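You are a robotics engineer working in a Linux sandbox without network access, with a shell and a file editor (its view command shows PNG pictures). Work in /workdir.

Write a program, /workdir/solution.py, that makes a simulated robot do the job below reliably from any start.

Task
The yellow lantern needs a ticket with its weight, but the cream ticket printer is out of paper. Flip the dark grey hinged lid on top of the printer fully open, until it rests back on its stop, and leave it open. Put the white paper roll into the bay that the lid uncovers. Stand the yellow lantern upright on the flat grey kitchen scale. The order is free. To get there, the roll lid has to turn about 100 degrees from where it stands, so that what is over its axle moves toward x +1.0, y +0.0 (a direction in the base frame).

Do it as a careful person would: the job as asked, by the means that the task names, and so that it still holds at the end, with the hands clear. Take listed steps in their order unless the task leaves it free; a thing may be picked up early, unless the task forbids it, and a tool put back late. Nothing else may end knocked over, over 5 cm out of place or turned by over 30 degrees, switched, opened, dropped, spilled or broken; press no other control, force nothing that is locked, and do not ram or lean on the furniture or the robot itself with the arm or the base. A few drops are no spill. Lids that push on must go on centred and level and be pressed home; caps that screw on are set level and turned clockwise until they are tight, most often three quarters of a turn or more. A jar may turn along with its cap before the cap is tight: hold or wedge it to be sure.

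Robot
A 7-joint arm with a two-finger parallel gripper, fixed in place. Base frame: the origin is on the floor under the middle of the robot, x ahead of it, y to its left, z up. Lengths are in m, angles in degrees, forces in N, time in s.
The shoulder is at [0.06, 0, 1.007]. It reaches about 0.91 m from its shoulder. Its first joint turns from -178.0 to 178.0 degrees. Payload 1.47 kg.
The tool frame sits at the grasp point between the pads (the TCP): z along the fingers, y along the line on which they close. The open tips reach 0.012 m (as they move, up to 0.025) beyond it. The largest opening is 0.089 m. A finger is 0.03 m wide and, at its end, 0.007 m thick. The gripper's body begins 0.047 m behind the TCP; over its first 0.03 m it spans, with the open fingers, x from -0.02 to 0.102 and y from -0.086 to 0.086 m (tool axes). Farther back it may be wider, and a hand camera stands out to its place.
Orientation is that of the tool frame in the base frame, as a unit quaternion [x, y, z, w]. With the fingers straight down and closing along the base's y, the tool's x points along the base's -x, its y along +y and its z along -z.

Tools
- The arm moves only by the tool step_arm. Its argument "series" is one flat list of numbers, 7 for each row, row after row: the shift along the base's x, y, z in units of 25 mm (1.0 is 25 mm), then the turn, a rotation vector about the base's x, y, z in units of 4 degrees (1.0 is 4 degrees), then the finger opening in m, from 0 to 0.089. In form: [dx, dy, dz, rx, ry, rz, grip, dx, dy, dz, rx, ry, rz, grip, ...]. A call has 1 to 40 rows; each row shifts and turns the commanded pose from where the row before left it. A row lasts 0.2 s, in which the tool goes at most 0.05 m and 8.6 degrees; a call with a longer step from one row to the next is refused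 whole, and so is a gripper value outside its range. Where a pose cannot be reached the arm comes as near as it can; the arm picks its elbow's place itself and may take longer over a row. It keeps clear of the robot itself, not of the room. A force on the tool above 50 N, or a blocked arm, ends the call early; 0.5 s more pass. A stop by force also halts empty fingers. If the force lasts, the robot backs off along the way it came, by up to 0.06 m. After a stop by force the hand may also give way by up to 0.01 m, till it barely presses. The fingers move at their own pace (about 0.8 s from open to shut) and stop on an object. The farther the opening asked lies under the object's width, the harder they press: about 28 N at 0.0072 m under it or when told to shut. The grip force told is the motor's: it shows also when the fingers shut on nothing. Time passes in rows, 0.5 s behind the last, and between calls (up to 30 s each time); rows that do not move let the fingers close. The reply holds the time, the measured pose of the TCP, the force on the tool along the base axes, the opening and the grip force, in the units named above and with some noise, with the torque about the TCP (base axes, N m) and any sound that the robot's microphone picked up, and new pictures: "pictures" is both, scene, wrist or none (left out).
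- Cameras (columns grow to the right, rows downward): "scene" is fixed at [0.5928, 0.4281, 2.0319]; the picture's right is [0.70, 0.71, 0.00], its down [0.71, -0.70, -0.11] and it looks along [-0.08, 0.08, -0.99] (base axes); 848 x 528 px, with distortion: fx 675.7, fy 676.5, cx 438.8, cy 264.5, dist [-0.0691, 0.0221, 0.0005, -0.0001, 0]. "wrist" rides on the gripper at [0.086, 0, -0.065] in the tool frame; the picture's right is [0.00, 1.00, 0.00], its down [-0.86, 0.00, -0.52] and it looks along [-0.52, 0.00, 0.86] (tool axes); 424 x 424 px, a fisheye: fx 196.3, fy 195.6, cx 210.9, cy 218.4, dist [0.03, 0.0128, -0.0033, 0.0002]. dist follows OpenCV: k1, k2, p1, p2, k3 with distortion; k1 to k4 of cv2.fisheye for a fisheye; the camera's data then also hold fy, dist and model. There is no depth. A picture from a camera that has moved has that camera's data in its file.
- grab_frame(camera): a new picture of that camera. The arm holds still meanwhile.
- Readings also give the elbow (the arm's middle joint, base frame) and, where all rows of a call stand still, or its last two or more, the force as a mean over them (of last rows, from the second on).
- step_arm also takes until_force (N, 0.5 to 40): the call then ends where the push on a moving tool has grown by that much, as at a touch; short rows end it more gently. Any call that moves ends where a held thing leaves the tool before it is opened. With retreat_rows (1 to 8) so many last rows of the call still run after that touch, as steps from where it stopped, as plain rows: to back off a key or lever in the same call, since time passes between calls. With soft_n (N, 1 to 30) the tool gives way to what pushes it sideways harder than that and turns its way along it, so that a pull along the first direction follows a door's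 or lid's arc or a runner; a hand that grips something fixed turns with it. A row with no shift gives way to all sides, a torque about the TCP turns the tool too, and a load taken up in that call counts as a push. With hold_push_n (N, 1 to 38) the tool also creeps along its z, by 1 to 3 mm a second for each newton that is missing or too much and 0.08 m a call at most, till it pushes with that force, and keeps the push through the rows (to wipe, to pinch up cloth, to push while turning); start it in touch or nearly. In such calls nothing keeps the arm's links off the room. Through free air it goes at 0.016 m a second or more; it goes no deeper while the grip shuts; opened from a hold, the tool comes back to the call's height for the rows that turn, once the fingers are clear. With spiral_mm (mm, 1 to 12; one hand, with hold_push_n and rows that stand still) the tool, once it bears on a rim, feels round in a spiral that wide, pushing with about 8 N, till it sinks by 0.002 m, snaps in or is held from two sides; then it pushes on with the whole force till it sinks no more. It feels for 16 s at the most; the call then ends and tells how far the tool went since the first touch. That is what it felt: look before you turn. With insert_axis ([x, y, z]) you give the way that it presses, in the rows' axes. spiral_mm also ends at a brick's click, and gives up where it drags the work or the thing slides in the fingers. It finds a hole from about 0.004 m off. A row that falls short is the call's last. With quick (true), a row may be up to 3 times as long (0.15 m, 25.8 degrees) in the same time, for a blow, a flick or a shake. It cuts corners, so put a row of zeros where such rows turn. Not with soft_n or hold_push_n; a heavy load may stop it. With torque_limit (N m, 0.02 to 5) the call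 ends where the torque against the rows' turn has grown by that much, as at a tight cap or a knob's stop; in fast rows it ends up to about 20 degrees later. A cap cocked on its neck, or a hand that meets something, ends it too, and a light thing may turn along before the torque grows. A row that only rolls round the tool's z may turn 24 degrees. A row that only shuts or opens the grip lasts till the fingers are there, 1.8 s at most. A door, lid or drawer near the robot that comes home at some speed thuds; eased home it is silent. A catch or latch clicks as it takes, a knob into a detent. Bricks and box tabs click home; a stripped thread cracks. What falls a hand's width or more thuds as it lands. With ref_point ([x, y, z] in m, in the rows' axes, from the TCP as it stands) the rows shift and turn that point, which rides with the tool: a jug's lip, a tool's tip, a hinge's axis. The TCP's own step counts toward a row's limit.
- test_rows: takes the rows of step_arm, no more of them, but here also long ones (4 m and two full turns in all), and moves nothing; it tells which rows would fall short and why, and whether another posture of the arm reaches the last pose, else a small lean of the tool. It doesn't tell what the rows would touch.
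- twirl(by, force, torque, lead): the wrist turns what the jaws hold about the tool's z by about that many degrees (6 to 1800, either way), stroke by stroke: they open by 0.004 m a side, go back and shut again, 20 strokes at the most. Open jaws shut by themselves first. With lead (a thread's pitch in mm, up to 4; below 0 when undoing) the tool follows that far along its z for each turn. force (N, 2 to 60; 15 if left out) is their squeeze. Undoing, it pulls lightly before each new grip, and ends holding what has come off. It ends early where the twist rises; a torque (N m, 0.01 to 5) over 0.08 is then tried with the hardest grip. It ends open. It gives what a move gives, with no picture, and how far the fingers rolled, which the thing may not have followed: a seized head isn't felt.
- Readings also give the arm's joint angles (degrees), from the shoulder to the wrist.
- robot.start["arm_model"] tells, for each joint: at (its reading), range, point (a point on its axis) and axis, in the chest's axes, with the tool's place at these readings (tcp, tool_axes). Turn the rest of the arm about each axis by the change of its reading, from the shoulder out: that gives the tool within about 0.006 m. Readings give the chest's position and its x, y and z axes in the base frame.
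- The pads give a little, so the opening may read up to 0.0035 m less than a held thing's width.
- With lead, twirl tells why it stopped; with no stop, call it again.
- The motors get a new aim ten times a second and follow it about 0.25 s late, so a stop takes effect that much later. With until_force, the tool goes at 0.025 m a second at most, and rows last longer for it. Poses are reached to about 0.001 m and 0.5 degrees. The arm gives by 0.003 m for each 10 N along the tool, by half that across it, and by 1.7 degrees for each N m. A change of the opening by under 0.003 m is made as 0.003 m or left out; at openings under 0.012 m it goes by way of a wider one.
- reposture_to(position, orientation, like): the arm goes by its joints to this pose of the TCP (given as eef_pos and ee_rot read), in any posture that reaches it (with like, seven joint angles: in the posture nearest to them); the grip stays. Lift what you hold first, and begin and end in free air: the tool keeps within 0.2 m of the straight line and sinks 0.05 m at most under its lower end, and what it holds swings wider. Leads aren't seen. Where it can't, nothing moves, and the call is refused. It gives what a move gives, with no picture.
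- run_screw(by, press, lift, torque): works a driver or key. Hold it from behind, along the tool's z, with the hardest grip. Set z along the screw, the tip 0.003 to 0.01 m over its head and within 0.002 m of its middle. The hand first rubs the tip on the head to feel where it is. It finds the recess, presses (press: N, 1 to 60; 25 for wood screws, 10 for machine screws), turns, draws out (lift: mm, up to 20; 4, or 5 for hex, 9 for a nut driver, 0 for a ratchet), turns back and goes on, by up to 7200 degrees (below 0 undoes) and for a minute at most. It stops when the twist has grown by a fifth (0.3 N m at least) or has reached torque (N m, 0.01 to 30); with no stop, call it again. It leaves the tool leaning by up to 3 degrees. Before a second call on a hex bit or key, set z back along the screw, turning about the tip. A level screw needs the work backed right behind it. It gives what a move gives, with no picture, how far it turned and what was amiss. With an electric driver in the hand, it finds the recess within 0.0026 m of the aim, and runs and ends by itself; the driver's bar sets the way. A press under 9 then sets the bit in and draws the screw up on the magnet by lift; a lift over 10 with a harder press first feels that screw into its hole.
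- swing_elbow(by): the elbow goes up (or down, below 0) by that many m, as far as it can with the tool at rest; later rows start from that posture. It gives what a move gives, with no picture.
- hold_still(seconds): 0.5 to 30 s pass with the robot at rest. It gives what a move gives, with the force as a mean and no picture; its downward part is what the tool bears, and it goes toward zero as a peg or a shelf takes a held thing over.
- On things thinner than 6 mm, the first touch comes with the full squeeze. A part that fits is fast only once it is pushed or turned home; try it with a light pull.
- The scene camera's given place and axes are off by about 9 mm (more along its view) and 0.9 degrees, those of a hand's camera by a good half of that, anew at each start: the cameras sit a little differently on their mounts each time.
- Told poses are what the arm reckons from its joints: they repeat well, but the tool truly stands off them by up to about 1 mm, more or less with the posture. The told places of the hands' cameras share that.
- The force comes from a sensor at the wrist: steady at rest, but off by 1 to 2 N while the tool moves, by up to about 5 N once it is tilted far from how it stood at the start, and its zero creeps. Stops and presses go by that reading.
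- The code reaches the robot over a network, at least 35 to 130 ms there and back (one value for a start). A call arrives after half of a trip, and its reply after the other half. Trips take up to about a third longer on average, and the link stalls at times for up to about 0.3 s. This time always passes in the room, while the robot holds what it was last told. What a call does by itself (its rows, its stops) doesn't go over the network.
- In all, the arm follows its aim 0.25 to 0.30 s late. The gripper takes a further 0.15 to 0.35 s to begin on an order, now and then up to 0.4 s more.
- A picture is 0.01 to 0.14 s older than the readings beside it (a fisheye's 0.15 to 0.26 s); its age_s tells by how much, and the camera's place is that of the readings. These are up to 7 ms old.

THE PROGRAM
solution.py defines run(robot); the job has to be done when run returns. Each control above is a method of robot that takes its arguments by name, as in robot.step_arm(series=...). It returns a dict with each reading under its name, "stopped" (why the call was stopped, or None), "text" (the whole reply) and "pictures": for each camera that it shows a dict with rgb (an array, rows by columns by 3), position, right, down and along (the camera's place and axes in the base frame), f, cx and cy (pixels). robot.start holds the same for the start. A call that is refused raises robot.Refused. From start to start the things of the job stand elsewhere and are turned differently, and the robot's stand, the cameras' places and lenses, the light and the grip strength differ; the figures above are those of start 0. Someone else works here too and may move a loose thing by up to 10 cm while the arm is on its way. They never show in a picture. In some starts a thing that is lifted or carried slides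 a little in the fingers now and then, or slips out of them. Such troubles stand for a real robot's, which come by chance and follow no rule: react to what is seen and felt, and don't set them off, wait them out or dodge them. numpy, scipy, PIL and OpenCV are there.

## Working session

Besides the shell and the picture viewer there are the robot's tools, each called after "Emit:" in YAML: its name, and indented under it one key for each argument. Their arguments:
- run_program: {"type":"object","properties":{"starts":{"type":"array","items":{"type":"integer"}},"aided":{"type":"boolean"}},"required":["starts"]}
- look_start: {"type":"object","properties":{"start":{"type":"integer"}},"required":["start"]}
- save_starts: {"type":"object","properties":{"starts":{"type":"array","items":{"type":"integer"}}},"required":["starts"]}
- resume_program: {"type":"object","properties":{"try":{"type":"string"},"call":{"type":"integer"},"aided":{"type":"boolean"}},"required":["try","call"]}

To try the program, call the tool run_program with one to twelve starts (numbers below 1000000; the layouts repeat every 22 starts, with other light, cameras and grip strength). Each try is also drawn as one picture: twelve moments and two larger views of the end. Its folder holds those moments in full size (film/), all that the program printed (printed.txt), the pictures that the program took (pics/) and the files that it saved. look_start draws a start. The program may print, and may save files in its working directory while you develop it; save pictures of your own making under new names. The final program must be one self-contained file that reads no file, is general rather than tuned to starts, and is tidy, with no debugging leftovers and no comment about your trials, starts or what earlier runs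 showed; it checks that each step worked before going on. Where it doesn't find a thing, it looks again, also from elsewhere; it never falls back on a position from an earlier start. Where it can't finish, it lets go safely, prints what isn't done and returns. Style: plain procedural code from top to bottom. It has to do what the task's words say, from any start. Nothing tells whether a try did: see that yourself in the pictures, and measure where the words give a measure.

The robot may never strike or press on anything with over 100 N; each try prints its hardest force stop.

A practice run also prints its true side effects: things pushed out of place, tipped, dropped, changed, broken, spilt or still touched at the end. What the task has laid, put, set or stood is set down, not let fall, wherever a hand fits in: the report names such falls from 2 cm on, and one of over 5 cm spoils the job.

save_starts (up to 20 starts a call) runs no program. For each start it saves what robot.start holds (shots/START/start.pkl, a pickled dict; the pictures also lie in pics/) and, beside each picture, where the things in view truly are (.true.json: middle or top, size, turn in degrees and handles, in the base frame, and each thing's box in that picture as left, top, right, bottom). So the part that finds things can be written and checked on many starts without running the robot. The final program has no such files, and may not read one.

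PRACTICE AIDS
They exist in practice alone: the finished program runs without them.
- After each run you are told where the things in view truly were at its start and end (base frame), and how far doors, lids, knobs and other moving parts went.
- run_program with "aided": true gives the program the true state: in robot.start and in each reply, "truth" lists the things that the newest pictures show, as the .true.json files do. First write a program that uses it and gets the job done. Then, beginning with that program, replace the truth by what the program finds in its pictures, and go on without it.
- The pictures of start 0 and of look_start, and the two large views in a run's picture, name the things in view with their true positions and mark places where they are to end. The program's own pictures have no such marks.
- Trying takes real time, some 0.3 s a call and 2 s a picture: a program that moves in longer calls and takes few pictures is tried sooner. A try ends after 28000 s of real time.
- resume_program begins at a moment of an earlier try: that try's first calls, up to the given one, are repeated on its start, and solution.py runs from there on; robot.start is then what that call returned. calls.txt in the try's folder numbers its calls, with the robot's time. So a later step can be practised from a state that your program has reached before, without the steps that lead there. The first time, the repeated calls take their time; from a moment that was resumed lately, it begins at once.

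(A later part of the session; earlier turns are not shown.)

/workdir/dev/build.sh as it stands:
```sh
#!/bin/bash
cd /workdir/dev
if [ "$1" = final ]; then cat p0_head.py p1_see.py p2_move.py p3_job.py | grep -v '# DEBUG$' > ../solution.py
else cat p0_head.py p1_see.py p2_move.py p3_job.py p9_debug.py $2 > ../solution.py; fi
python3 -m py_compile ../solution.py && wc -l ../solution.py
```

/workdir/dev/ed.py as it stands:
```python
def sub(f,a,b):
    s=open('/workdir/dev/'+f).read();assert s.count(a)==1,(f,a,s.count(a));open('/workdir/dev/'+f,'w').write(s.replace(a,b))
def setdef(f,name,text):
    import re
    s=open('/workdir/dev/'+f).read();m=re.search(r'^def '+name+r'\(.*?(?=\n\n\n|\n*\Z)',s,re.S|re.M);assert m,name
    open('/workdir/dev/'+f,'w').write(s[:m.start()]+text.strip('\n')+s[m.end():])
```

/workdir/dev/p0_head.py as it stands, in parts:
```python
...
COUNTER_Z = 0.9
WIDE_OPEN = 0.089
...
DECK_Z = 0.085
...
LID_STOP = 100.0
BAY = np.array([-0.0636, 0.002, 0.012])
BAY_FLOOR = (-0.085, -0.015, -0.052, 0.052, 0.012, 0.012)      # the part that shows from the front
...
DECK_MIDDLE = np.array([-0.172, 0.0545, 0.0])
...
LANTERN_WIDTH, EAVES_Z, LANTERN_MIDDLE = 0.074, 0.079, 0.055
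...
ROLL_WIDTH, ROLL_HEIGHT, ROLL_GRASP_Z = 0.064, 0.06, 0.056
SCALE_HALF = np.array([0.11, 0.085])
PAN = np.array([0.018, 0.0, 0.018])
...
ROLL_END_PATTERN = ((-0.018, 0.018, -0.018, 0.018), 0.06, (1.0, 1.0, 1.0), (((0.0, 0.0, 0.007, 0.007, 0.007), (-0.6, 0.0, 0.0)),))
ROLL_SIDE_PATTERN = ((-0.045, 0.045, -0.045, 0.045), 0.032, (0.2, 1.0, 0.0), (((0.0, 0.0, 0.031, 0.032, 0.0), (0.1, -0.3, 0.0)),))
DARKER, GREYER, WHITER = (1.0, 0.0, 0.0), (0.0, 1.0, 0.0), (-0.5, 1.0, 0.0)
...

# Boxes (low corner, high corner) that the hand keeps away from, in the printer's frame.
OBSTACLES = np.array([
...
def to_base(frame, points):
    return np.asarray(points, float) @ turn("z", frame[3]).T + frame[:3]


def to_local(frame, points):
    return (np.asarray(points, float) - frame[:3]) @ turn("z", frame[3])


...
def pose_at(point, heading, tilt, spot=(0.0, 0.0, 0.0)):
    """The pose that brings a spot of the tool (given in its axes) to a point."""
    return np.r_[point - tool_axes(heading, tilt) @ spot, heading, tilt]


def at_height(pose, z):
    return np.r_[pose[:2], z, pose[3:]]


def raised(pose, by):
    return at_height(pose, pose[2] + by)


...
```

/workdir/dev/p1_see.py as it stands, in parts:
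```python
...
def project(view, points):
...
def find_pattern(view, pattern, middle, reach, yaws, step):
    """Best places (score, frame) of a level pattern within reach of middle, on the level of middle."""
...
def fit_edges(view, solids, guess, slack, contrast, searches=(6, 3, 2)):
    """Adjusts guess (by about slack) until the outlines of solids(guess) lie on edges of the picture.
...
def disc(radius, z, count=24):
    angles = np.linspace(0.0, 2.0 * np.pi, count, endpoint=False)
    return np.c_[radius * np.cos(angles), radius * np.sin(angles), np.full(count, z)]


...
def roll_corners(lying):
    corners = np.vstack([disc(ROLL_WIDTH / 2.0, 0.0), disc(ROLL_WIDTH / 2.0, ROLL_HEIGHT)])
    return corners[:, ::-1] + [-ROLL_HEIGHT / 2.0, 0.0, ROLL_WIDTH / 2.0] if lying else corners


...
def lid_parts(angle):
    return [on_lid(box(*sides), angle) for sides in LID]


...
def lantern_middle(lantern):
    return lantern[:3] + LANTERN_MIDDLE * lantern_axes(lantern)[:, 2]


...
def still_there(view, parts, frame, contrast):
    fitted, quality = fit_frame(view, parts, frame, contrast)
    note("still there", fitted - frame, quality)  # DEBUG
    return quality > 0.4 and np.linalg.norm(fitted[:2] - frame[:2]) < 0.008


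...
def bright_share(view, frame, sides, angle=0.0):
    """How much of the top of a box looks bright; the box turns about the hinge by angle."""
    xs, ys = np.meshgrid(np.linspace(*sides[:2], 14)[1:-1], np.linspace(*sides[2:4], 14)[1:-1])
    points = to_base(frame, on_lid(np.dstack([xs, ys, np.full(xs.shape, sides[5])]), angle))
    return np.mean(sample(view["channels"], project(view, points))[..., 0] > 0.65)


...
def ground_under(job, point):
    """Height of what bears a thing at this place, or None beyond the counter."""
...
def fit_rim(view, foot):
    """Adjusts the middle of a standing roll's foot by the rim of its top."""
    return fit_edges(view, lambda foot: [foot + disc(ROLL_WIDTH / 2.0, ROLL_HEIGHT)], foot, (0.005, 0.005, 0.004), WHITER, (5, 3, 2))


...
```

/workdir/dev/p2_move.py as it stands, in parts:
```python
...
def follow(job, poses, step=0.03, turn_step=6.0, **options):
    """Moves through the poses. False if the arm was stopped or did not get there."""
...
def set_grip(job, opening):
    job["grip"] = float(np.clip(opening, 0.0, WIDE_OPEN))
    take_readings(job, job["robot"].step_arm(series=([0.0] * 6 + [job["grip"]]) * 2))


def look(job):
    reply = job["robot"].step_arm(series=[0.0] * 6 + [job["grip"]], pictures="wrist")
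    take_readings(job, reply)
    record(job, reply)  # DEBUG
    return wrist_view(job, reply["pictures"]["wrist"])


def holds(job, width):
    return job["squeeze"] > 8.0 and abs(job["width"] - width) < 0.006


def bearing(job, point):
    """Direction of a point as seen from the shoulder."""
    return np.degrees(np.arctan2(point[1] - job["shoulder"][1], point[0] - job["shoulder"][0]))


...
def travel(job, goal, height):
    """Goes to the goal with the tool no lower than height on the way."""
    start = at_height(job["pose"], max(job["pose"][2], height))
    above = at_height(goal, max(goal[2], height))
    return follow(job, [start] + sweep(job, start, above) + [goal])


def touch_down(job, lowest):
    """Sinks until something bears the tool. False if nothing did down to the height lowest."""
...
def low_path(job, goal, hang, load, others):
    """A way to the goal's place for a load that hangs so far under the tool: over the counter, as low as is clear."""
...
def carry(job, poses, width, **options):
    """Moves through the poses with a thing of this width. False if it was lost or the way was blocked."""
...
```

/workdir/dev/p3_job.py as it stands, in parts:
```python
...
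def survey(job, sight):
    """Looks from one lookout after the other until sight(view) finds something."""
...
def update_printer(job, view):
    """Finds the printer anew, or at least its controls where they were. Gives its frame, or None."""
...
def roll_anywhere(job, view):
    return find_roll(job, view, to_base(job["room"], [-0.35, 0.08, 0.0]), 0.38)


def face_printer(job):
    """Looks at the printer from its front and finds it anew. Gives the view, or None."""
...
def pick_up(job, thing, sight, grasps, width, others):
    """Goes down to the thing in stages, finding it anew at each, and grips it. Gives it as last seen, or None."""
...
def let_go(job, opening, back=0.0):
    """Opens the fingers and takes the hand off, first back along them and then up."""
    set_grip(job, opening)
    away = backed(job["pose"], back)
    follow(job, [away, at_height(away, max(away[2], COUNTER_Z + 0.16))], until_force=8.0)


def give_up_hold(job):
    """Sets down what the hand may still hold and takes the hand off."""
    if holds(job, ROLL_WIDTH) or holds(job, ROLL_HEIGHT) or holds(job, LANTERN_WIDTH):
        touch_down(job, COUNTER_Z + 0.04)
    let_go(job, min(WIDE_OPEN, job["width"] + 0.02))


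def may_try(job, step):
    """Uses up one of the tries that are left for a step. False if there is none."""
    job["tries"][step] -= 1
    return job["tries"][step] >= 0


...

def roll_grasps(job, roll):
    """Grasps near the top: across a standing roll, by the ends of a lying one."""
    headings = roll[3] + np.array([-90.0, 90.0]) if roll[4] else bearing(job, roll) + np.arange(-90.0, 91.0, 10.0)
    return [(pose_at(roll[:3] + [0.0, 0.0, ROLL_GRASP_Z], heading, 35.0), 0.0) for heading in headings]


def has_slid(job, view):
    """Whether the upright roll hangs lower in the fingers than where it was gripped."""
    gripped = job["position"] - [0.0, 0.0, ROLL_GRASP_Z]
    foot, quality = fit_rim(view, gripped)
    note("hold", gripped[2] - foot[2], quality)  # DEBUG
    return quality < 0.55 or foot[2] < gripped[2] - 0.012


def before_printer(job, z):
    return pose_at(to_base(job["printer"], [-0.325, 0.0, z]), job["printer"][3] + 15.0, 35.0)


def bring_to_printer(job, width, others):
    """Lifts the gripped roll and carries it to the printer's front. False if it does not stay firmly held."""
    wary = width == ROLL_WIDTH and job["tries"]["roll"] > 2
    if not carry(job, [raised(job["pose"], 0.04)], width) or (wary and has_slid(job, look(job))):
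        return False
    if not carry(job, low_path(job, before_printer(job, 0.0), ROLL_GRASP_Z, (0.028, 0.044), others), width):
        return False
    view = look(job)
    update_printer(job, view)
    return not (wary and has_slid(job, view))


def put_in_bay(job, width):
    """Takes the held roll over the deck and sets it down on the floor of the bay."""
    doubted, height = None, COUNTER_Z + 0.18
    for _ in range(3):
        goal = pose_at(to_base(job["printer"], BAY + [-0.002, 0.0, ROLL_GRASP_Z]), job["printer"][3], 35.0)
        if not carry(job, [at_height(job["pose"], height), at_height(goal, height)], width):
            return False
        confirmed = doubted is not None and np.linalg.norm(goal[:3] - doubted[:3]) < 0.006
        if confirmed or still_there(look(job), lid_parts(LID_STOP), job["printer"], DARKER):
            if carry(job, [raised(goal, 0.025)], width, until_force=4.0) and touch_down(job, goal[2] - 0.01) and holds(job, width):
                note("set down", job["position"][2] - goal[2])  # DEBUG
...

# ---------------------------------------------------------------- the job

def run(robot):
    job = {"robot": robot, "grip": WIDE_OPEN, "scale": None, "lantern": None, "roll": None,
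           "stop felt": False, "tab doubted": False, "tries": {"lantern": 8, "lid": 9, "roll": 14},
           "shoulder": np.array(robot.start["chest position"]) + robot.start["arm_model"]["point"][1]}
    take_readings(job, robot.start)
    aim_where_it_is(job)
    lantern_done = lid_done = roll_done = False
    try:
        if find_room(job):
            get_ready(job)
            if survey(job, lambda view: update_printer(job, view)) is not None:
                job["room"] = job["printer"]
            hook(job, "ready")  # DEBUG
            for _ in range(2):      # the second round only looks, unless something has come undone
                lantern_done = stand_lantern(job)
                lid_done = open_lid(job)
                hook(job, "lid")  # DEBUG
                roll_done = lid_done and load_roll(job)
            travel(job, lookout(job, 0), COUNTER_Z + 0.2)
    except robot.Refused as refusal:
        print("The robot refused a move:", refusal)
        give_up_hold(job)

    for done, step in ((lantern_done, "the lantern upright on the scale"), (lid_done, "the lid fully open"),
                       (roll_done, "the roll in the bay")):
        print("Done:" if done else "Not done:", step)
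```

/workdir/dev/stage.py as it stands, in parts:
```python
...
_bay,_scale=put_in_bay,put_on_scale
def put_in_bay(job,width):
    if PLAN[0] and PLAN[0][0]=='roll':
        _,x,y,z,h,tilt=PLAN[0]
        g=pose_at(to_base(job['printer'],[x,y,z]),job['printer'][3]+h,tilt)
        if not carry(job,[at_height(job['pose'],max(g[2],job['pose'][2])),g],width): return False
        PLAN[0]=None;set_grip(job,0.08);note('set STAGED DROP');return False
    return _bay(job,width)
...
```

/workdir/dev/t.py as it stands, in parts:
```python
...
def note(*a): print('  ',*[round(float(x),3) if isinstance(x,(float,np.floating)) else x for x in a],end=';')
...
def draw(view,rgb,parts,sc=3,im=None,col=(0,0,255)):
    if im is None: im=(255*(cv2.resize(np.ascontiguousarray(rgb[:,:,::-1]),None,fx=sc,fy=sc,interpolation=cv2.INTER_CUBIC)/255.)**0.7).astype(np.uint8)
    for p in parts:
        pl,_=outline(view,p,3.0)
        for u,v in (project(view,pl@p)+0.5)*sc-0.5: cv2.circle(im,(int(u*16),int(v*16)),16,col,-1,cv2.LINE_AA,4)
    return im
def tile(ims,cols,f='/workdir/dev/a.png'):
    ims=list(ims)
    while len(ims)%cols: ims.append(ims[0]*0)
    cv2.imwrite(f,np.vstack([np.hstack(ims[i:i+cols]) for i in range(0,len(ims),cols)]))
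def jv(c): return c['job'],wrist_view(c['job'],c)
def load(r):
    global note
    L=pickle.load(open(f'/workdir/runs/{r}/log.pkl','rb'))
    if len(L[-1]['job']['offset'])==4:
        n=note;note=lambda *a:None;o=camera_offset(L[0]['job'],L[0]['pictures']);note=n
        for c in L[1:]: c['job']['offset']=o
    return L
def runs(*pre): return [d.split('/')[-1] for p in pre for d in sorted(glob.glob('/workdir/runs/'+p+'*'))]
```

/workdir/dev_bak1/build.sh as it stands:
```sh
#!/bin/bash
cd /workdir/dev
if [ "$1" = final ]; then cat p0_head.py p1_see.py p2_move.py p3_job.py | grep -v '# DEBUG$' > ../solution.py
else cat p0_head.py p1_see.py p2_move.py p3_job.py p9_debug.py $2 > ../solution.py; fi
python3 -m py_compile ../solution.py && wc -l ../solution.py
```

View /workdir/dev/m.png

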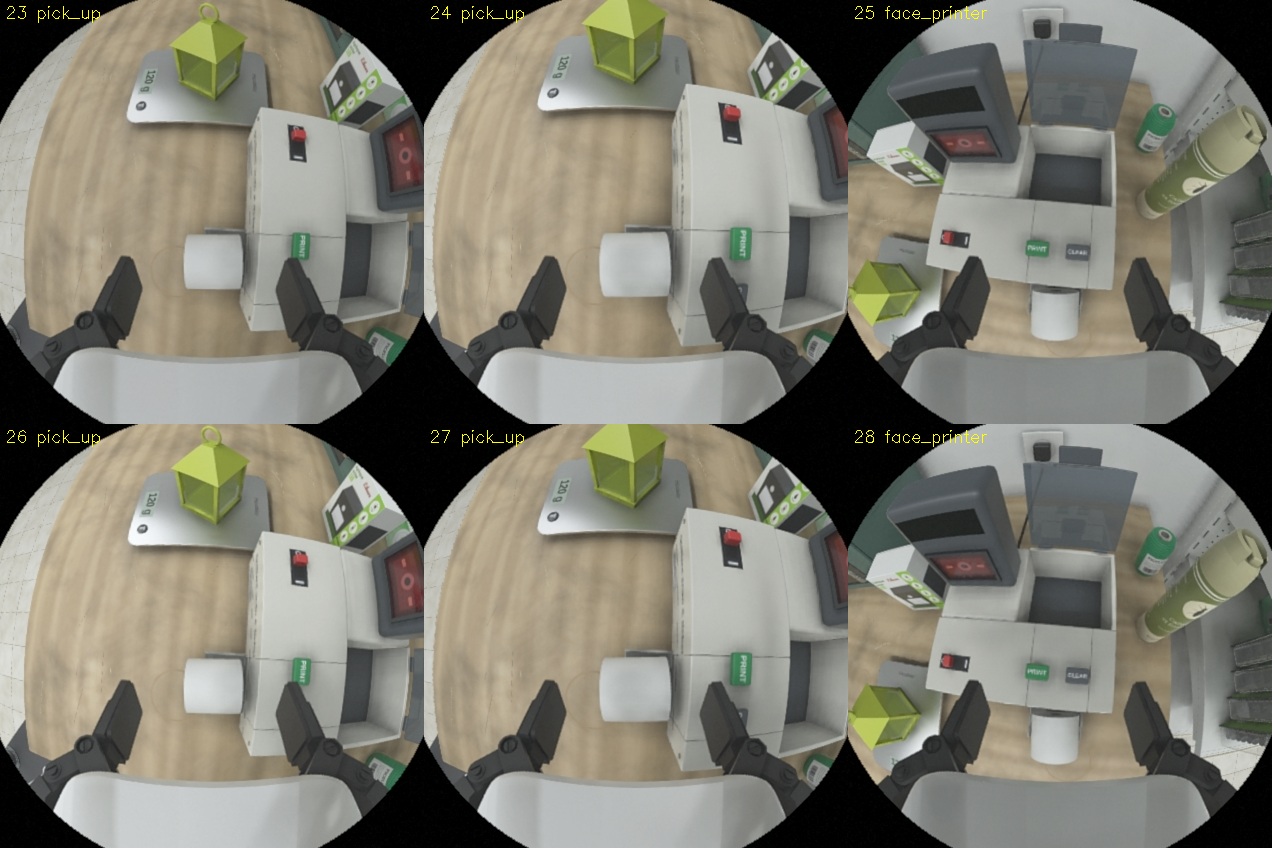

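```bash
cd /workdir/dev && cat > t16.py <<'E'
from t import *
def fit_lying(view, roll):
    def solids(s): return [to_base(s, roll_corners(True))]
    return fit_edges(view, solids, roll, (0.01,0.01,0.004,6.0), WHITER)
for r in ('016_start5','016_start2','016_start15'):
    L=load(r)
    for i,c in enumerate(L):
        if c['name']!='wrist' or i>30: continue
        t=[t for t in c['truth'] if t['name'].startswith('ticket')]
        if not t or t[0]['tilt']<45 or c['width']<0.08: continue
        job,view=jv(c);tc=np.array(t[0]['centre'])
        out=[]
        for score,roll in find_pattern(view,ROLL_SIDE_PATTERN,np.r_[tc[:2]+0.003,COUNTER_Z],0.12,range(0,90,15),0.004)[:4]:
            fits=[fit_lying(view,roll+[0,0,0,y]) for y in (0,90)]
            f,q=max(fits,key=lambda f:f[1])
            out.append(f"s{score:.2f} q{q:.2f}/{min(x[1] for x in fits):.2f} e{(1000*(f[:3]+[0,0,.032]-tc)).round().astype(int)} y{f[3]:.0f}")
        print(r,i,c['tag'],t[0]['yaw'],to_local(job['printer'],tc).round(3),*out,sep=' | ')
E
python3 t16.py
```

```text
016_start5 | 22 | face_printer | -131.0 | [-0.261  0.001  0.038] | s0.67 q0.81/0.65 e[ 0  3 -5] y138 | s0.65 q0.81/0.65 e[ 0  3 -4] y139 | s0.60 q0.81/0.73 e[-1  3 -5] y137 | s0.58 q0.60/0.38 e[-6  6 -5] y55
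016_start5 | 23 | pick_up | -131.0 | [-0.261 -0.     0.038] | s0.67 q1.00/0.61 e[0 1 0] y138 | s0.65 q1.00/0.59 e[0 1 0] y138 | s0.61 q1.00/0.61 e[0 1 0] y138 | s0.61 q0.42/0.33 e[ 2  2 -7] y151
016_start5 | 24 | pick_up | -131.0 | [-0.261 -0.     0.038] | s0.68 q1.00/0.60 e[0 1 0] y138 | s0.66 q1.00/0.59 e[0 0 0] y138 | s0.62 q1.00/0.60 e[0 0 0] y138 | s0.62 q0.31/0.28 e[ 1  6 -8] y68
016_start5 | 25 | face_printer | -131.0 | [-0.261 -0.     0.038] | s0.67 q0.83/0.67 e[ 0  3 -4] y139 | s0.65 q0.81/0.64 e[ 0  3 -4] y139 | s0.61 q0.73/0.63 e[-4  6 -8] y47 | s0.58 q0.65/0.47 e[-5  6 -7] y54
016_start5 | 26 | pick_up | -131.0 | [-0.261 -0.     0.038] | s0.67 q1.00/0.62 e[0 1 0] y138 | s0.65 q1.00/0.56 e[0 1 0] y138 | s0.61 q1.00/0.61 e[0 1 0] y137 | s0.61 q0.42/0.38 e[ 3  5 -5] y62
016_start5 | 27 | pick_up | -131.0 | [-0.261 -0.     0.038] | s0.68 q1.00/0.57 e[0 0 0] y138 | s0.66 q1.00/0.59 e[0 0 0] y138 | s0.63 q0.99/0.58 e[0 0 0] y138 | s0.62 q0.28/0.26 e[ 2  7 -8] y68
016_start5 | 28 | face_printer | -131.0 | [-0.261 -0.     0.038] | s0.68 q0.81/0.67 e[ 0  3 -4] y139 | s0.65 q0.81/0.65 e[ 0  3 -4] y139 | s0.61 q0.71/0.56 e[-5  6 -7] y47 | s0.58 q0.71/0.47 e[-5  5 -5] y53
016_start5 | 29 | pick_up | -131.0 | [-0.261 -0.     0.038] | s0.67 q1.00/0.61 e[ 0  1 -1] y138 | s0.66 q1.00/0.61 e[ 0  1 -1] y138 | s0.61 q1.00/0.60 e[0 1 0] y138 | s0.61 q0.43/0.38 e[ 3  5 -5] y61
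016_start5 | 30 | pick_up | -131.0 | [-0.261 -0.     0.038] | s0.68 q1.00/0.59 e[ 0  1 -1] y138 | s0.66 q1.00/0.56 e[ 0  1 -1] y138 | s0.62 q0.99/0.63 e[0 1 0] y138 | s0.62 q0.30/0.29 e[ 0  6 -7] y68
016_start2 | 23 | face_printer | 42.0 | [-0.339  0.006  0.032] | s0.55 q1.00/0.71 e[ 0 -3  1] y133 | s0.55 q1.00/0.74 e[ 0 -3  1] y131 | s0.53 q1.00/0.71 e[-1 -4  2] y135 | s0.53 q0.85/0.55 e[ 1 -2  0] y126
016_start2 | 24 | survey | 42.0 | [-0.337  0.006  0.032] | s0.90 q1.00/0.89 e[ 1 -2  3] y132 | s0.85 q1.00/0.88 e[ 1 -2  3] y132 | s0.81 q0.98/0.91 e[ 1 -2  4] y133 | s0.74 q0.91/0.81 e[ 1 -2  3] y129
016_start2 | 25 | pick_up | 42.0 | [-0.337  0.006  0.032] | s0.90 q1.00/0.69 e[ 1 -1  2] y132 | s0.85 q1.00/0.65 e[ 1 -1  2] y132 | s0.81 q1.00/0.66 e[ 1 -1  2] y132 | s0.75 q0.91/0.57 e[ 1 -1  5] y130
016_start2 | 26 | pick_up | 42.0 | [-0.337  0.006  0.032] | s0.89 q1.00/0.59 e[ 1 -1  1] y132 | s0.85 q1.00/0.60 e[ 1 -1  1] y132 | s0.81 q1.00/0.61 e[ 1 -1  1] y132 | s0.74 q0.93/0.33 e[ 1 -1  4] y129
016_start2 | 27 | pick_up | 42.0 | [-0.337  0.006  0.032] | s0.86 q1.00/0.54 e[ 1 -1  1] y132 | s0.82 q1.00/0.56 e[ 1 -1  1] y132 | s0.79 q1.00/0.20 e[1 0 1] y132 | s0.73 q0.83/0.21 e[1 0 3] y129
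016_start2 | 28 | pick_up | 42.0 | [-0.337  0.006  0.032] | s0.78 q0.99/0.47 e[ 0 -1  0] y132 | s0.75 q0.98/0.38 e[0 0 1] y131 | s0.74 q0.98/0.16 e[ 0 -1  1] y133 | s0.69 q0.63/0.12 e[0 0 2] y128
016_start15 | 22 | face_printer | 90.0 | [-0.399  0.007  0.032] | s0.48 q0.20/0.13 e[ 113 -109    0] y0
016_start15 | 23 | survey | 90.0 | [-0.398  0.006  0.032] | s0.90 q1.00/0.93 e[-1  3  0] y-0 | s0.86 q1.00/0.93 e[-1  3  0] y179 | s0.84 q1.00/0.90 e[-1  3  0] y0 | s0.77 q0.91/0.79 e[-1  3  2] y175
016_start15 | 24 | pick_up | 90.0 | [-0.398  0.006  0.032] | s0.91 q1.00/0.69 e[-1  1  2] y-0 | s0.85 q1.00/0.67 e[-1  1  2] y180 | s0.84 q1.00/0.58 e[-1  1  2] y0 | s0.77 q0.88/0.44 e[-1  2  6] y4
016_start15 | 25 | pick_up | 90.0 | [-0.398  0.006  0.032] | s0.89 q1.00/0.56 e[0 1 1] y-0 | s0.84 q1.00/0.66 e[0 1 1] y180 | s0.82 q1.00/0.67 e[0 1 1] y0 | s0.76 q0.82/0.22 e[-1  1  5] y175
016_start15 | 26 | pick_up | 90.0 | [-0.398  0.006  0.032] | s0.87 q1.00/0.56 e[0 1 1] y-0 | s0.82 q1.00/0.35 e[0 1 1] y180 | s0.81 q1.00/0.63 e[0 1 1] y0 | s0.74 q0.70/0.15 e[-1  1  4] y173
016_start15 | 27 | pick_up | 90.0 | [-0.398  0.006  0.032] | s0.82 q1.00/0.59 e[1 1 0] y-0 | s0.78 q1.00/0.19 e[1 1 0] y180 | s0.77 q1.00/0.47 e[1 1 0] y0 | s0.72 q0.24/0.13 e[ 1 -1 -1] y164
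016_start15 | 30 | face_printer | -45.0 | [-0.066  0.001  0.044] | s0.47 q0.53/0.40 e[-118   61   -9] y135 | s0.46 q0.51/0.40 e[-118   61   -9] y135 | s0.45 q0.15/0.15 e[-116  130  -11] y2 | s0.44 q0.23/0.00 e[ 131 -112  -11] y-0
```

```bash
cd /workdir/dev && rm -rf ../dev_bak2 && mkdir ../dev_bak2 && cp p*.py ../dev_bak2/ && python3 - <<'E'
from ed import *
setdef('p1_see.py','find_roll','''
def fit_lying_roll(view, roll):
    return fit_edges(view, lambda frame: [to_base(frame, lying_roll_corners())], roll, (0.01, 0.01, 0.004, 6.0), WHITER)


def find_roll(job, view, near, reach):
    """The roll's frame and lean: 0 if it stands, on whatever level, and 90 if it lies on the counter."""
    for level in COUNTER_Z + np.array([0.0, DECK_Z, PAN[2], BAY[2]]):
        for score, roll in find_pattern(view, ROLL_END_PATTERN, np.r_[near[:2], level], reach, [0.0], 0.002):
            if score > 0.6 and ground_under(job, roll) == level:
                foot, quality = fit_rim(view, roll[:3])
                note("roll", level, score, quality, foot - roll[:3])  # DEBUG
                if quality > 0.45 and score + quality > 1.35:
                    return np.r_[foot if foot[2] > level + 0.005 else roll[:3], 0.0, 0.0]
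    places = find_pattern(view, ROLL_SIDE_PATTERN, np.r_[near[:2], COUNTER_Z], reach, range(0, 90, 15), 0.004)
    places = [roll for score, roll in places if score > 0.55 and ground_under(job, roll) == COUNTER_Z]
    fits = [fit_lying_roll(view, roll + [0.0, 0.0, 0.0, yaw]) for roll in places[:6] for yaw in (0.0, 90.0)]
    roll, quality = max(fits, key=lambda fit: fit[1], default=(None, 0.0))
    note("lying roll", quality, roll)  # DEBUG
    return np.r_[roll, 90.0] if quality > 0.78 and roll[2] < COUNTER_Z + 0.025 else None
''')
setdef('p1_see.py','roll_corners','''
def lying_roll_corners():
    corners = np.vstack([disc(ROLL_WIDTH / 2.0, -ROLL_HEIGHT / 2.0), disc(ROLL_WIDTH / 2.0, ROLL_HEIGHT / 2.0)])
    return corners[:, ::-1] + [0.0, 0.0, ROLL_WIDTH / 2.0]
''')
s=open('p3_job.py').read()
a=s.index('def roll_grasps');b=s.index('# ---------------------------------------------------------------- the job')
s=s[:a]+'''def roll_grasps(job, roll):
    """Grasps near the top of a standing roll; across a lying one or, failing that, by its ends."""
    if roll[4]:
        return [(pose_at(roll[:3] + [0.0, 0.0, 0.043], roll[3] + side, tilt), cost)
                for side, tilt, cost in ((0.0, 55.0, 0.0), (180.0, 55.0, 0.0), (90.0, 35.0, 1.5), (-90.0, 35.0, 1.5))]
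    headings = bearing(job, roll) + np.arange(-90.0, 91.0, 10.0)
    return [(pose_at(roll[:3] + [0.0, 0.0, ROLL_GRASP_Z], heading, 35.0), 0.0) for heading in headings]


def has_slid(job, view):
    """Whether the upright roll hangs lower in the fingers than where it was gripped."""
    gripped = job["position"] - [0.0, 0.0, ROLL_GRASP_Z]
    foot, quality = fit_rim(view, gripped)
    note("hold", gripped[2] - foot[2], quality)  # DEBUG
    return quality < 0.55 or foot[2] < gripped[2] - 0.012


def way_to_bay(job):
    return [pose_at(to_base(job["printer"], [x, y, 0.18]), job["printer"][3] + heading, 35.0) for x, y, heading in WAY_TO_BAY]


def bring_to_printer(job, others):
    """Lifts the gripped roll and carries it to the printer's front. False if it does not stay firmly held."""
    wary = job["tries"]["roll"] > 2
    if not carry(job, [raised(job["pose"], 0.04)], ROLL_WIDTH) or (wary and has_slid(job, look(job))):
        return False
    if not carry(job, low_path(job, way_to_bay(job)[0], ROLL_GRASP_Z, ROLL_LOAD, others), ROLL_WIDTH):
        return False
    view = look(job)
    update_printer(job, view)
    return not (wary and has_slid(job, view))


def lower_into_bay(job):
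    """Sets the held roll down on the middle of the bay's floor and lets go. False if it did not get there."""
    goal = at_height(way_to_bay(job)[-1], COUNTER_Z + BAY[2] + ROLL_GRASP_Z)
    near = at_height(goal, min(job["pose"][2], goal[2] + 0.025))
    if not carry(job, [near], ROLL_WIDTH, until_force=4.0) or not touch_down(job, goal[2] - 0.01) or not holds(job, ROLL_WIDTH):
        return False
    note("set down", job["position"][2] - goal[2])  # DEBUG
    let_go(job, ROLL_WIDTH + 0.007)
    return True


def put_in_bay(job):
    """Takes the held roll over the deck and sets it down in the bay. False if that failed."""
    doubted = None
    for _ in range(3):
        way = way_to_bay(job)
        over_deck = ground_under(job, job["pose"]) == COUNTER_Z + DECK_Z
        if not carry(job, [at_height(job["pose"], way[0][2])] + way[2 if over_deck else 1:], ROLL_WIDTH):
            return False
        confirmed = doubted is not None and np.linalg.norm(way[-1][:3] - doubted) < 0.006
        if (confirmed or still_there(look(job), lid_parts(LID_STOP), job["printer"], DARKER)) and lower_into_bay(job):
            return True
        if not holds(job, ROLL_WIDTH) or not carry(job, way[::-1], ROLL_WIDTH):
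            return False
        update_printer(job, look(job))
        doubted = way[-1][:3]
    return False


def stand_roll_up(job, others):
    """Takes the roll that was gripped lying to the free middle of the counter and tips it toward its end."""
    place = to_base(job["room"], FREE_PLACE)
    path = low_path(job, pose_at(place, bearing(job, place) + 40.0, job["pose"][4]), ROLL_GRASP_Z, ROLL_LOAD, others)
    carry(job, path + [np.r_[path[-1][:4], -28.0]], ROLL_WIDTH)


def fetch_roll(job, roll, others):
    """Picks the roll up and sets it down in the bay, or only stands it up if it lies. True if it is in the bay."""
    roll = pick_up(job, roll, lambda view, last: find_roll(job, view, last, 0.12),
                   lambda roll: roll_grasps(job, roll), ROLL_WIDTH, others)
    if roll is None:
        return False
    if roll[4]:
        stand_roll_up(job, others)
        return False
    return (roll[2] > COUNTER_Z + 0.05 or bring_to_printer(job, others)) and put_in_bay(job)


def retake_roll(job, roll, others):
    """Grips the roll that has fallen into the bay and sets it down properly, or takes it out if it lies."""
    way = way_to_bay(job)
    x, y, _ = to_local(job["printer"], roll[:3])
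    above = np.r_[to_base(job["printer"], [x, BAY[1] + np.clip(y - BAY[1], -0.004, 0.004), 0.18]), way[-1][3:]]
    job["grip"] = ROLL_WIDTH + 0.015
    if not travel(job, above, above[2]) or not follow(job, [at_height(above, COUNTER_Z + 0.08)], until_force=4.0):
        return False
    for opening in (ROLL_WIDTH + 0.006, ROLL_WIDTH - 0.012):
        touch_down(job, COUNTER_Z + BAY[2] + ROLL_GRASP_Z - (0.005 if roll[4] else 0.0))
        set_grip(job, opening)
    if not holds(job, ROLL_WIDTH) or not carry(job, [raised(job["pose"], 0.008)], ROLL_WIDTH):
        return False
    if not roll[4]:
        return lower_into_bay(job)
    if carry(job, [above] + way[-2::-1], ROLL_WIDTH):
        stand_roll_up(job, others)
    return False


def locate_roll(job):
    """Finds the roll. One that shows in the bay, but not upright, is taken to lie in its middle."""
    view = face_printer(job)
    if view is not None:
        roll = find_roll(job, view, to_base(job["printer"], DECK_MIDDLE), 0.15)
        if roll is not None:
            return roll
        if bright_share(view, job["printer"], BAY_FLOOR) > 0.15:
            return np.r_[to_base(job["printer"], BAY), 0.0, 90.0]
    return survey(job, lambda view: roll_anywhere(job, view))


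def load_roll(job):
    """Works until the roll has been set down in the bay and is seen there. False if it is not."""
    while True:
        roll = locate_roll(job)
        in_bay = roll is not None and ground_under(job, roll) == COUNTER_Z + BAY[2]
        if in_bay and job["roll set down"]:
            return True
        if roll is None or not may_try(job, "bay" if in_bay else "roll"):
            return False
        others = [] if job["lantern"] is None else [(lantern_middle(job["lantern"]), 0.08)]
        job["roll set down"] = retake_roll(job, roll, others) if in_bay else fetch_roll(job, roll, others)
        if not job["roll set down"]:
            give_up_hold(job)


'''+s[b:]
open('p3_job.py','w').write(s)
setdef('p3_job.py','give_up_hold','''
def give_up_hold(job):
    """Sets down what the hand may still hold and takes the hand off."""
    if holds(job, ROLL_WIDTH) or holds(job, LANTERN_WIDTH):
        touch_down(job, COUNTER_Z + 0.025)
    in_bay = job["printer"] is not None and ground_under(job, job["pose"]) == COUNTER_Z + BAY[2]
    let_go(job, min(WIDE_OPEN, job["width"] + (0.007 if in_bay else 0.02)))
''')
sub('p3_job.py','''"scale": None, "lantern": None, "roll": None,
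           "stop felt": False, "tab doubted": False, "tries": {"lantern": 8, "lid": 9, "roll": 14},''','''"printer": None, "scale": None, "lantern": None, "roll": None,
           "stop felt": False, "tab doubted": False, "roll set down": False,
           "tries": {"lantern": 8, "lid": 9, "roll": 14, "bay": 3},''')
sub('p3_job.py','"the roll in the bay"','"the roll set down in the bay"')
sub('p0_head.py','''SCALE_HALF =''','''ROLL_LOAD = (0.028, 0.044)              # the held roll as a ball: its depth under the tool and its radius
SCALE_HALF =''')
sub('p0_head.py','''# Boxes (low corner''','''# The roll's way (x, y, heading) from the printer's front to the bay, past the ticket tray and the keys.
WAY_TO_BAY = ((-0.285, 0.085, 15.0), (-0.205, 0.08, 10.0), (-0.135, 0.002, 4.0), (-0.0655, 0.002, 0.0))
FREE_PLACE = (-0.44, -0.02, 0.0)

# Boxes (low corner''')
E
cat > t17.py <<'E'
from t import *
import t as T
Q=[]
def note2(*a):
    if a[0]=='lying roll': Q.append(a[1])
T.note=note2
worst=[]
for r in runs('015','016'):
    L=load(r);out=[]
    for i,c in enumerate(L):
        if c['name']!='wrist' or c['tag'] not in('face_printer','survey') or (r=='016_start5' and i>26): continue
        job,view=jv(c);Q.clear()
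        t=[t for t in c['truth'] if t['name'].startswith('ticket')]
        t0=time.time()
        roll=find_roll(job,view,to_base(job['printer'],DECK_MIDDLE),0.15) if c['tag']=='face_printer' else roll_anywhere(job,view)
        if roll is None:
            p=to_local(job['printer'],t[0]['centre']) if t else None
            if Q[0]>0.55: out.append(f"{i}:q{Q[0]:.2f}")
            if t and (c['tag']=='survey' or p[0]>-0.3 and abs(p[1]-0.05)<0.13): out.append(f"{i}:MISS{p.round(2)}t{t[0]['tilt']}")
        elif not t: out.append(f"{i}:FALSE")
        else:
            e=1000*np.linalg.norm(roll[:3]+[0,0,0.03]-t[0]['centre'])
            if e>4.5 or (roll[4]>0)!=(t[0]['tilt']>45): out.append(f"{i}:ERR{e:.0f} lean{roll[4]} t{t[0]['tilt']}")
    print(r,*out,flush=True)
E
python3 t17.py
```

```text
015_start10 1:q0.70 1:MISS[-0.54  0.02  0.03]t0 2:q0.73 2:MISS[-0.54  0.01  0.03]t0 20:q0.67 20:MISS[-0.57 -0.03  0.03]t0 30:ERR8 lean0.0 t0
015_start17
015_start18
015_start19
015_start20 1:q0.62 1:MISS[-0.34 -0.16  0.03]t0 2:q0.58 2:MISS[-0.34 -0.16  0.03]t0 9:q0.65 9:MISS[-0.34 -0.16  0.03]t0 15:MISS[-0.34 -0.16  0.03]t0
015_start21
015_start4
015_start7 2:q0.60 2:MISS[-0.32 -0.14  0.03]t0
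015_start8 36:ERR6 lean0.0 t0
016_start11 22:MISS[-0.08  0.01  0.04]t90 23:MISS[-0.08  0.01  0.04]t90 24:MISS[-0.08  0.01  0.04]t90 25:MISS[-0.08  0.01  0.04]t90
016_start13 24:ERR5 lean0.0 t0
016_start15 1:ERR5 lean0.0 t0 30:MISS[-0.07  0.    0.04]t90 31:MISS[-0.07 -0.    0.04]t90 32:MISS[-0.07 -0.    0.04]t90 33:MISS[-0.07 -0.    0.04]t90
016_start2 1:ERR5 lean0.0 t0 2:ERR5 lean0.0 t0 10:ERR5 lean0.0 t0 16:ERR5 lean0.0 t0 31:MISS[-0.06  0.    0.04]t90 32:MISS[-0.06  0.01  0.04]t90 33:MISS[-0.06  0.01  0.04]t90 34:MISS[-0.06  0.01  0.04]t90
016_start3 2:ERR5 lean0.0 t0 9:ERR5 lean0.0 t0
016_start5 22:ERR8 lean90.0 t91 25:ERR6 lean90.0 t91
016_start6 23:MISS[-0.18  0.    0.12]t0
016_start9 2:MISS[-0.34 -0.17  0.03]t0 9:q0.56 9:MISS[-0.34 -0.17  0.03]t0 15:MISS[-0.34 -0.17  0.03]t0
```

```bash
cd /workdir/dev && cat > t18.py <<'E'
from t import *
ims=[]
for r,i in (('015_start20',15),('016_start9',15),('016_start6',23),('015_start10',20),('015_start7',2),('016_start13',22)):
    c=load(r)[i];job,view=jv(c);t=np.array([t for t in c['truth'] if t['name'].startswith('ticket')][0]['centre'])-[0,0,0.03]
    lv=min(COUNTER_Z+np.array([0,DECK_Z,BAY[2]]),key=lambda l:abs(l-t[2]))
    p=find_pattern(view,ROLL_END_PATTERN,np.r_[t[:2],lv],0.02,[0.0],0.002)
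    print(r,i,[(round(float(s),2),(1000*(f[:3]-t)).round(),round(fit_rim(view,f[:3])[1],2)) for s,f in p[:1]],fit_rim(view,t)[1])
    im=draw(view,c['rgb'],[t+disc(0.032,0.06)],3);u,v=(project(view,t+[0,0,0.05])*3).astype(int)
    ims.append(np.pad(im,((200,200),(200,200),(0,0)))[v:v+400,u:u+400])
tile(ims,3)
E
python3 t18.py
```

```text
015_start20 15 [] 0.9166666666666666
016_start9 15 [] 0.0
016_start6 23 [(0.91, array([  0.,   0., -10.]), np.float64(0.36))] 0.3472222222222222
015_start10 20 [(0.44, array([0., 2., 0.]), np.float64(1.0))] 1.0
015_start7 2 [(0.55, array([0., 4., 0.]), np.float64(0.94))] 0.9375
016_start13 22 [(0.64, array([ -8.,   2., -28.]), 0.0)] 1.0
```

View /workdir/dev/a.png

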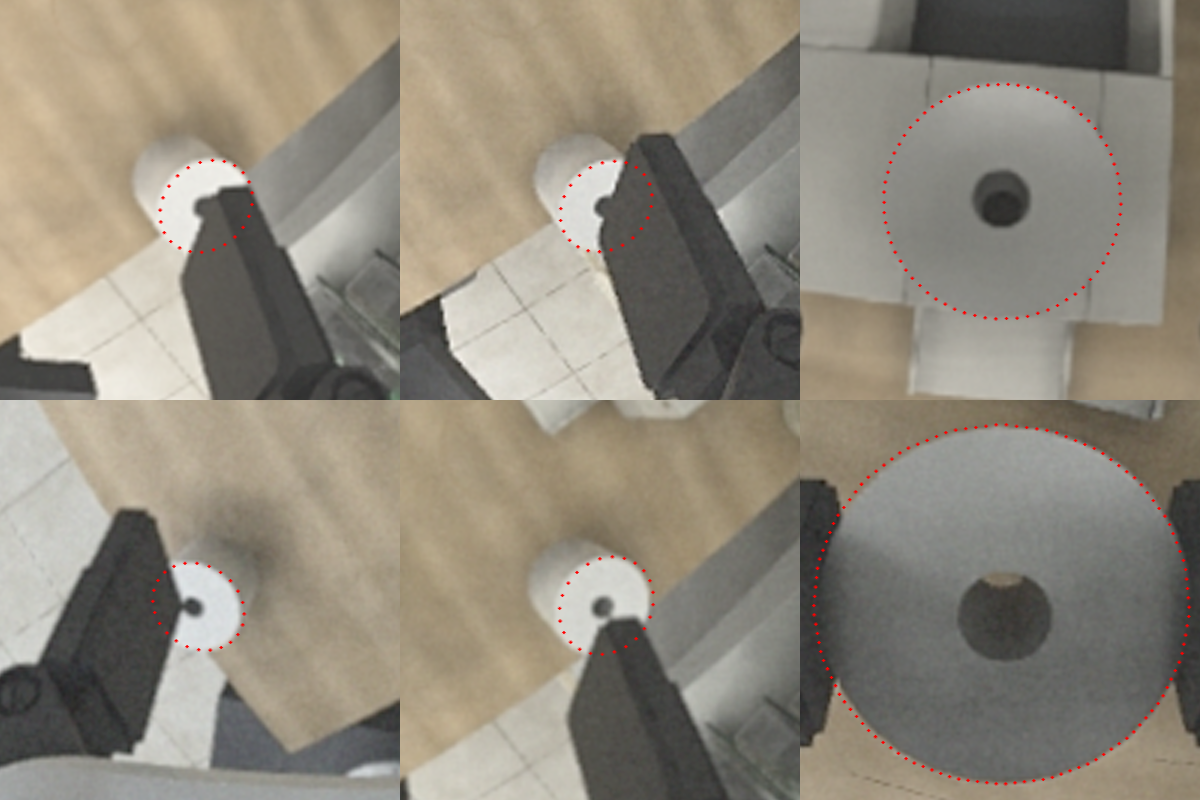

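```bash
cd /workdir/dev && cat > t19.py <<'E'
from t import *
rows=[]
for r in runs('015','016','012_start7'):
    L=load(r)
    for i,c in enumerate(L):
        if c['name']!='wrist' or c['tag'] not in('face_printer','survey','pick_up') or (r=='016_start5' and i>26): continue
        job,view=jv(c)
        t=[t for t in c['truth'] if t['name'].startswith('ticket')]
        near,reach=(to_base(job['printer'],DECK_MIDDLE),0.15) if c['tag']=='face_printer' else (to_base(job["room"], [-0.35, 0.08, 0.0]), 0.38) if c['tag']=='survey' else (c['p'],0.12)
        for level in COUNTER_Z + np.array([0.0, DECK_Z, PAN[2], BAY[2]]):
            for score, roll in find_pattern(view, ROLL_END_PATTERN, np.r_[near[:2], level], reach, [0.0], 0.002):
                if score > 0.55 and ground_under(job, roll) == level:
                    foot,q=fit_rim(view,roll[:3]);f=foot if foot[2]>level+0.005 else roll[:3]
                    e=1000*np.linalg.norm(f+[0,0,0.03]-t[0]['centre']) if t else 999
                    rows.append((r,i,c['tag'],round(level-0.9,3),round(float(score),2),round(float(q),2),round(e)))
good=[x for x in rows if x[6]<13];bad=[x for x in rows if x[6]>=13]
print(len(good),len(bad))
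for x in sorted(good,key=lambda x:2*x[4]+x[5])[:14]: print('good',x,round(2*x[4]+x[5],2))
for x in sorted(bad,key=lambda x:-2*x[4]-x[5])[:14]: print('bad',x,round(2*x[4]+x[5],2))
print([x[3:] for x in good if x[3]==0.085])
print([x[4:] for x in good if x[3]==0.012 and x[2]=='face_printer'])
E
python3 t19.py
```

```text
277 400
good ('016_start9', 35, 'pick_up', np.float64(0.085), 0.75, 0.56, 2) 2.06
good ('016_start6', 20, 'pick_up', np.float64(0.0), 0.7, 0.71, 1) 2.11
good ('015_start21', 19, 'pick_up', np.float64(0.0), 0.7, 0.72, 1) 2.12
good ('015_start4', 21, 'pick_up', np.float64(0.0), 0.72, 0.68, 0) 2.12
good ('015_start7', 2, 'survey', np.float64(0.0), 0.59, 0.94, 4) 2.12
good ('016_start9', 1, 'survey', np.float64(0.0), 0.6, 0.92, 3) 2.12
good ('015_start4', 36, 'face_printer', np.float64(0.0), 0.58, 1.0, 2) 2.16
good ('016_start6', 23, 'face_printer', np.float64(0.085), 0.9, 0.36, 5) 2.16
good ('015_start10', 2, 'survey', np.float64(0.0), 0.59, 1.0, 2) 2.18
good ('016_start11', 4, 'pick_up', np.float64(0.0), 0.66, 0.88, 2) 2.2
good ('012_start7', 15, 'survey', np.float64(0.0), 0.63, 0.94, 5) 2.2
good ('016_start9', 26, 'pick_up', np.float64(0.085), 0.9, 0.42, 8) 2.22
good ('016_start9', 30, 'pick_up', np.float64(0.085), 0.88, 0.46, 2) 2.22
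good ('016_start15', 9, 'survey', np.float64(0.0), 0.65, 0.93, 4) 2.23
bad ('015_start17', 37, 'survey', np.float64(0.085), 0.91, 0.42, 101) 2.24
bad ('015_start18', 24, 'survey', np.float64(0.085), 0.89, 0.46, 104) 2.24
bad ('015_start21', 24, 'survey', np.float64(0.085), 0.91, 0.38, 103) 2.2
bad ('015_start7', 24, 'survey', np.float64(0.085), 0.89, 0.42, 104) 2.2
bad ('016_start9', 38, 'survey', np.float64(0.085), 0.9, 0.38, 104) 2.18
bad ('015_start4', 46, 'survey', np.float64(0.085), 0.89, 0.38, 101) 2.16
bad ('016_start3', 32, 'survey', np.float64(0.085), 0.92, 0.29, 99) 2.13
bad ('016_start13', 24, 'survey', np.float64(0.085), 0.87, 0.38, 104) 2.12
bad ('015_start10', 30, 'survey', np.float64(0.085), 0.89, 0.33, 104) 2.11
bad ('012_start7', 31, 'survey', np.float64(0.012), 0.83, 0.42, 97) 2.08
bad ('015_start19', 24, 'survey', np.float64(0.085), 0.87, 0.33, 103) 2.07
bad ('015_start20', 25, 'survey', np.float64(0.085), 0.89, 0.29, 103) 2.07
bad ('015_start8', 36, 'survey', np.float64(0.085), 0.88, 0.29, 101) 2.05
bad ('015_start10', 2, 'survey', np.float64(0.0), 0.79, 0.46, 246) 2.04
[(np.float64(0.085), 0.9, 0.36, 5), (np.float64(0.085), 0.88, 0.71, 1), (np.float64(0.085), 0.92, 0.9, 0), (np.float64(0.085), 0.89, 0.67, 0), (np.float64(0.085), 0.86, 0.51, 1), (np.float64(0.085), 0.74, 0.77, 3), (np.float64(0.085), 0.89, 0.76, 2), (np.float64(0.085), 0.94, 0.94, 2), (np.float64(0.085), 0.89, 0.9, 1), (np.float64(0.085), 0.9, 0.42, 8), (np.float64(0.085), 0.89, 0.76, 2), (np.float64(0.085), 0.96, 0.96, 2), (np.float64(0.085), 0.91, 0.86, 2), (np.float64(0.085), 0.88, 0.46, 2), (np.float64(0.085), 0.89, 0.75, 2), (np.float64(0.085), 0.96, 0.96, 2), (np.float64(0.085), 0.92, 0.92, 1), (np.float64(0.085), 0.89, 0.48, 2), (np.float64(0.085), 0.75, 0.56, 2), (np.float64(0.085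), 0.89, 0.74, 3), (np.float64(0.085), 0.95, 0.85, 3), (np.float64(0.085), 0.97, 0.82, 3), (np.float64(0.085), 0.97, 0.71, 5), (np.float64(0.085), 0.89, 0.76, 3), (np.float64(0.085), 0.95, 0.81, 3), (np.float64(0.085), 0.96, 0.79, 3)]
[(0.96, 1.0, 3), (0.96, 1.0, 4), (0.96, 1.0, 3), (0.95, 1.0, 2), (0.93, 1.0, 2), (0.94, 1.0, 2), (0.95, 1.0, 2), (0.95, 1.0, 1), (0.95, 1.0, 1), (0.94, 1.0, 2), (0.95, 1.0, 1), (0.93, 1.0, 1), (0.96, 1.0, 2), (0.94, 1.0, 3), (0.94, 1.0, 1), (0.96, 1.0, 1), (0.95, 1.0, 1), (0.96, 1.0, 2), (0.96, 1.0, 1), (0.95, 1.0, 1), (0.96, 1.0, 1), (0.97, 1.0, 2), (0.96, 1.0, 2), (0.95, 1.0, 2), (0.95, 1.0, 3), (0.94, 1.0, 2), (0.94, 1.0, 2), (0.93, 1.0, 2), (0.95, 1.0, 1), (0.95, 1.0, 1), (0.97, 1.0, 2), (0.96, 1.0, 2), (0.96, 1.0, 2), (0.95, 1.0, 2), (0.95, 1.0, 0), (0.95, 1.0, 0), (0.94, 1.0, 2), (0.93, 1.0, 3), (0.92, 1.0, 1)]
```

```bash
cd /workdir/dev && python3 - <<'E'
from ed import *
setdef('p1_see.py','find_roll','''
def find_standing_roll(job, view, near, reach):
    """The middle of the roll's foot, by its core and its rim. On the printer's pale deck a fainter rim will do."""
    best, found = 1.35, None
    for level, allowance in ((0.0, 0.0), (PAN[2], 0.0), (BAY[2], 0.0), (DECK_Z, 0.15)):
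        for score, roll in find_pattern(view, ROLL_END_PATTERN, np.r_[near[:2], COUNTER_Z + level], reach, [0.0], 0.002):
            if score > 0.55 and ground_under(job, roll) == roll[2]:
                foot, quality = fit_rim(view, roll[:3])
                if score + quality + allowance > best:
                    note("roll", level, score, quality, foot - roll[:3])  # DEBUG
                    best, found = score + quality + allowance, (foot if foot[2] > roll[2] + 0.005 else roll[:3])
    return found


def find_roll(job, view, near, reach):
    """The roll's frame and lean: 0 if it stands, 90 if it lies on the counter."""
    foot = find_standing_roll(job, view, near, reach)
    if foot is not None:
        return np.r_[foot, 0.0, 0.0]
    places = find_pattern(view, ROLL_SIDE_PATTERN, np.r_[near[:2], COUNTER_Z], reach, range(0, 90, 15), 0.004)
    places = [roll for score, roll in places if score > 0.55 and ground_under(job, roll) == COUNTER_Z]
    fits = [fit_lying_roll(view, roll + [0.0, 0.0, 0.0, yaw]) for roll in places[:6] for yaw in (0.0, 90.0)]
    roll, quality = max(fits, key=lambda fit: fit[1], default=(None, 0.0))
    note("lying roll", quality, roll)  # DEBUG
    return np.r_[roll, 90.0] if quality > 0.78 and roll[2] < COUNTER_Z + 0.025 else None
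''')
s=open('stage.py').read()
s=s.replace('def put_in_bay(job,width):','def put_in_bay(job):\n    width=ROLL_WIDTH').replace('_bay(job,width)','_bay(job)')
open('stage.py','w').write(s)
E
cat > stage_tab.py <<'E'

STAGED={2:('roll',-0.24,0.083,0.18,12,35),3:('roll',-0.222,0.082,0.18,11,35),5:('roll',-0.218,0,0.18,8,35),6:('roll',-0.175,0.045,0.18,7,35),
9:('roll',-0.10,0.002,0.18,2,35),11:('roll',-0.118,0,0.18,3,35),13:('roll',-0.066,0.002,0.18,0,35),15:('roll',-0.40,0.0,0.075,100,-25)}
E
python3 t17.py; ./build.sh debug "stage_tab.py stage.py"
```

```text
015_start10 1:q0.70 1:MISS[-0.54  0.02  0.03]t0 20:q0.67 20:MISS[-0.57 -0.03  0.03]t0 30:ERR8 lean0.0 t0
015_start17
015_start18
015_start19
015_start20 1:q0.62 1:MISS[-0.34 -0.16  0.03]t0 2:q0.58 2:MISS[-0.34 -0.16  0.03]t0 9:q0.65 9:MISS[-0.34 -0.16  0.03]t0 15:MISS[-0.34 -0.16  0.03]t0
015_start21
015_start4
015_start7
015_start8 36:ERR6 lean0.0 t0
016_start11 22:MISS[-0.08  0.01  0.04]t90 23:MISS[-0.08  0.01  0.04]t90 24:MISS[-0.08  0.01  0.04]t90 25:MISS[-0.08  0.01  0.04]t90
016_start13 24:ERR5 lean0.0 t0
016_start15 1:ERR5 lean0.0 t0 30:MISS[-0.07  0.    0.04]t90 31:MISS[-0.07 -0.    0.04]t90 32:MISS[-0.07 -0.    0.04]t90 33:MISS[-0.07 -0.    0.04]t90
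016_start2 1:ERR5 lean0.0 t0 2:ERR5 lean0.0 t0 10:ERR5 lean0.0 t0 16:ERR5 lean0.0 t0 31:MISS[-0.06  0.    0.04]t90 32:MISS[-0.06  0.01  0.04]t90 33:MISS[-0.06  0.01  0.04]t90 34:MISS[-0.06  0.01  0.04]t90
016_start3 2:ERR5 lean0.0 t0 9:ERR5 lean0.0 t0
016_start5 22:ERR8 lean90.0 t91 25:ERR6 lean90.0 t91
016_start6 23:ERR5 lean0.0 t0
016_start9 2:MISS[-0.34 -0.17  0.03]t0 9:q0.56 9:MISS[-0.34 -0.17  0.03]t0 15:MISS[-0.34 -0.17  0.03]t0
1206 ../solution.py
```

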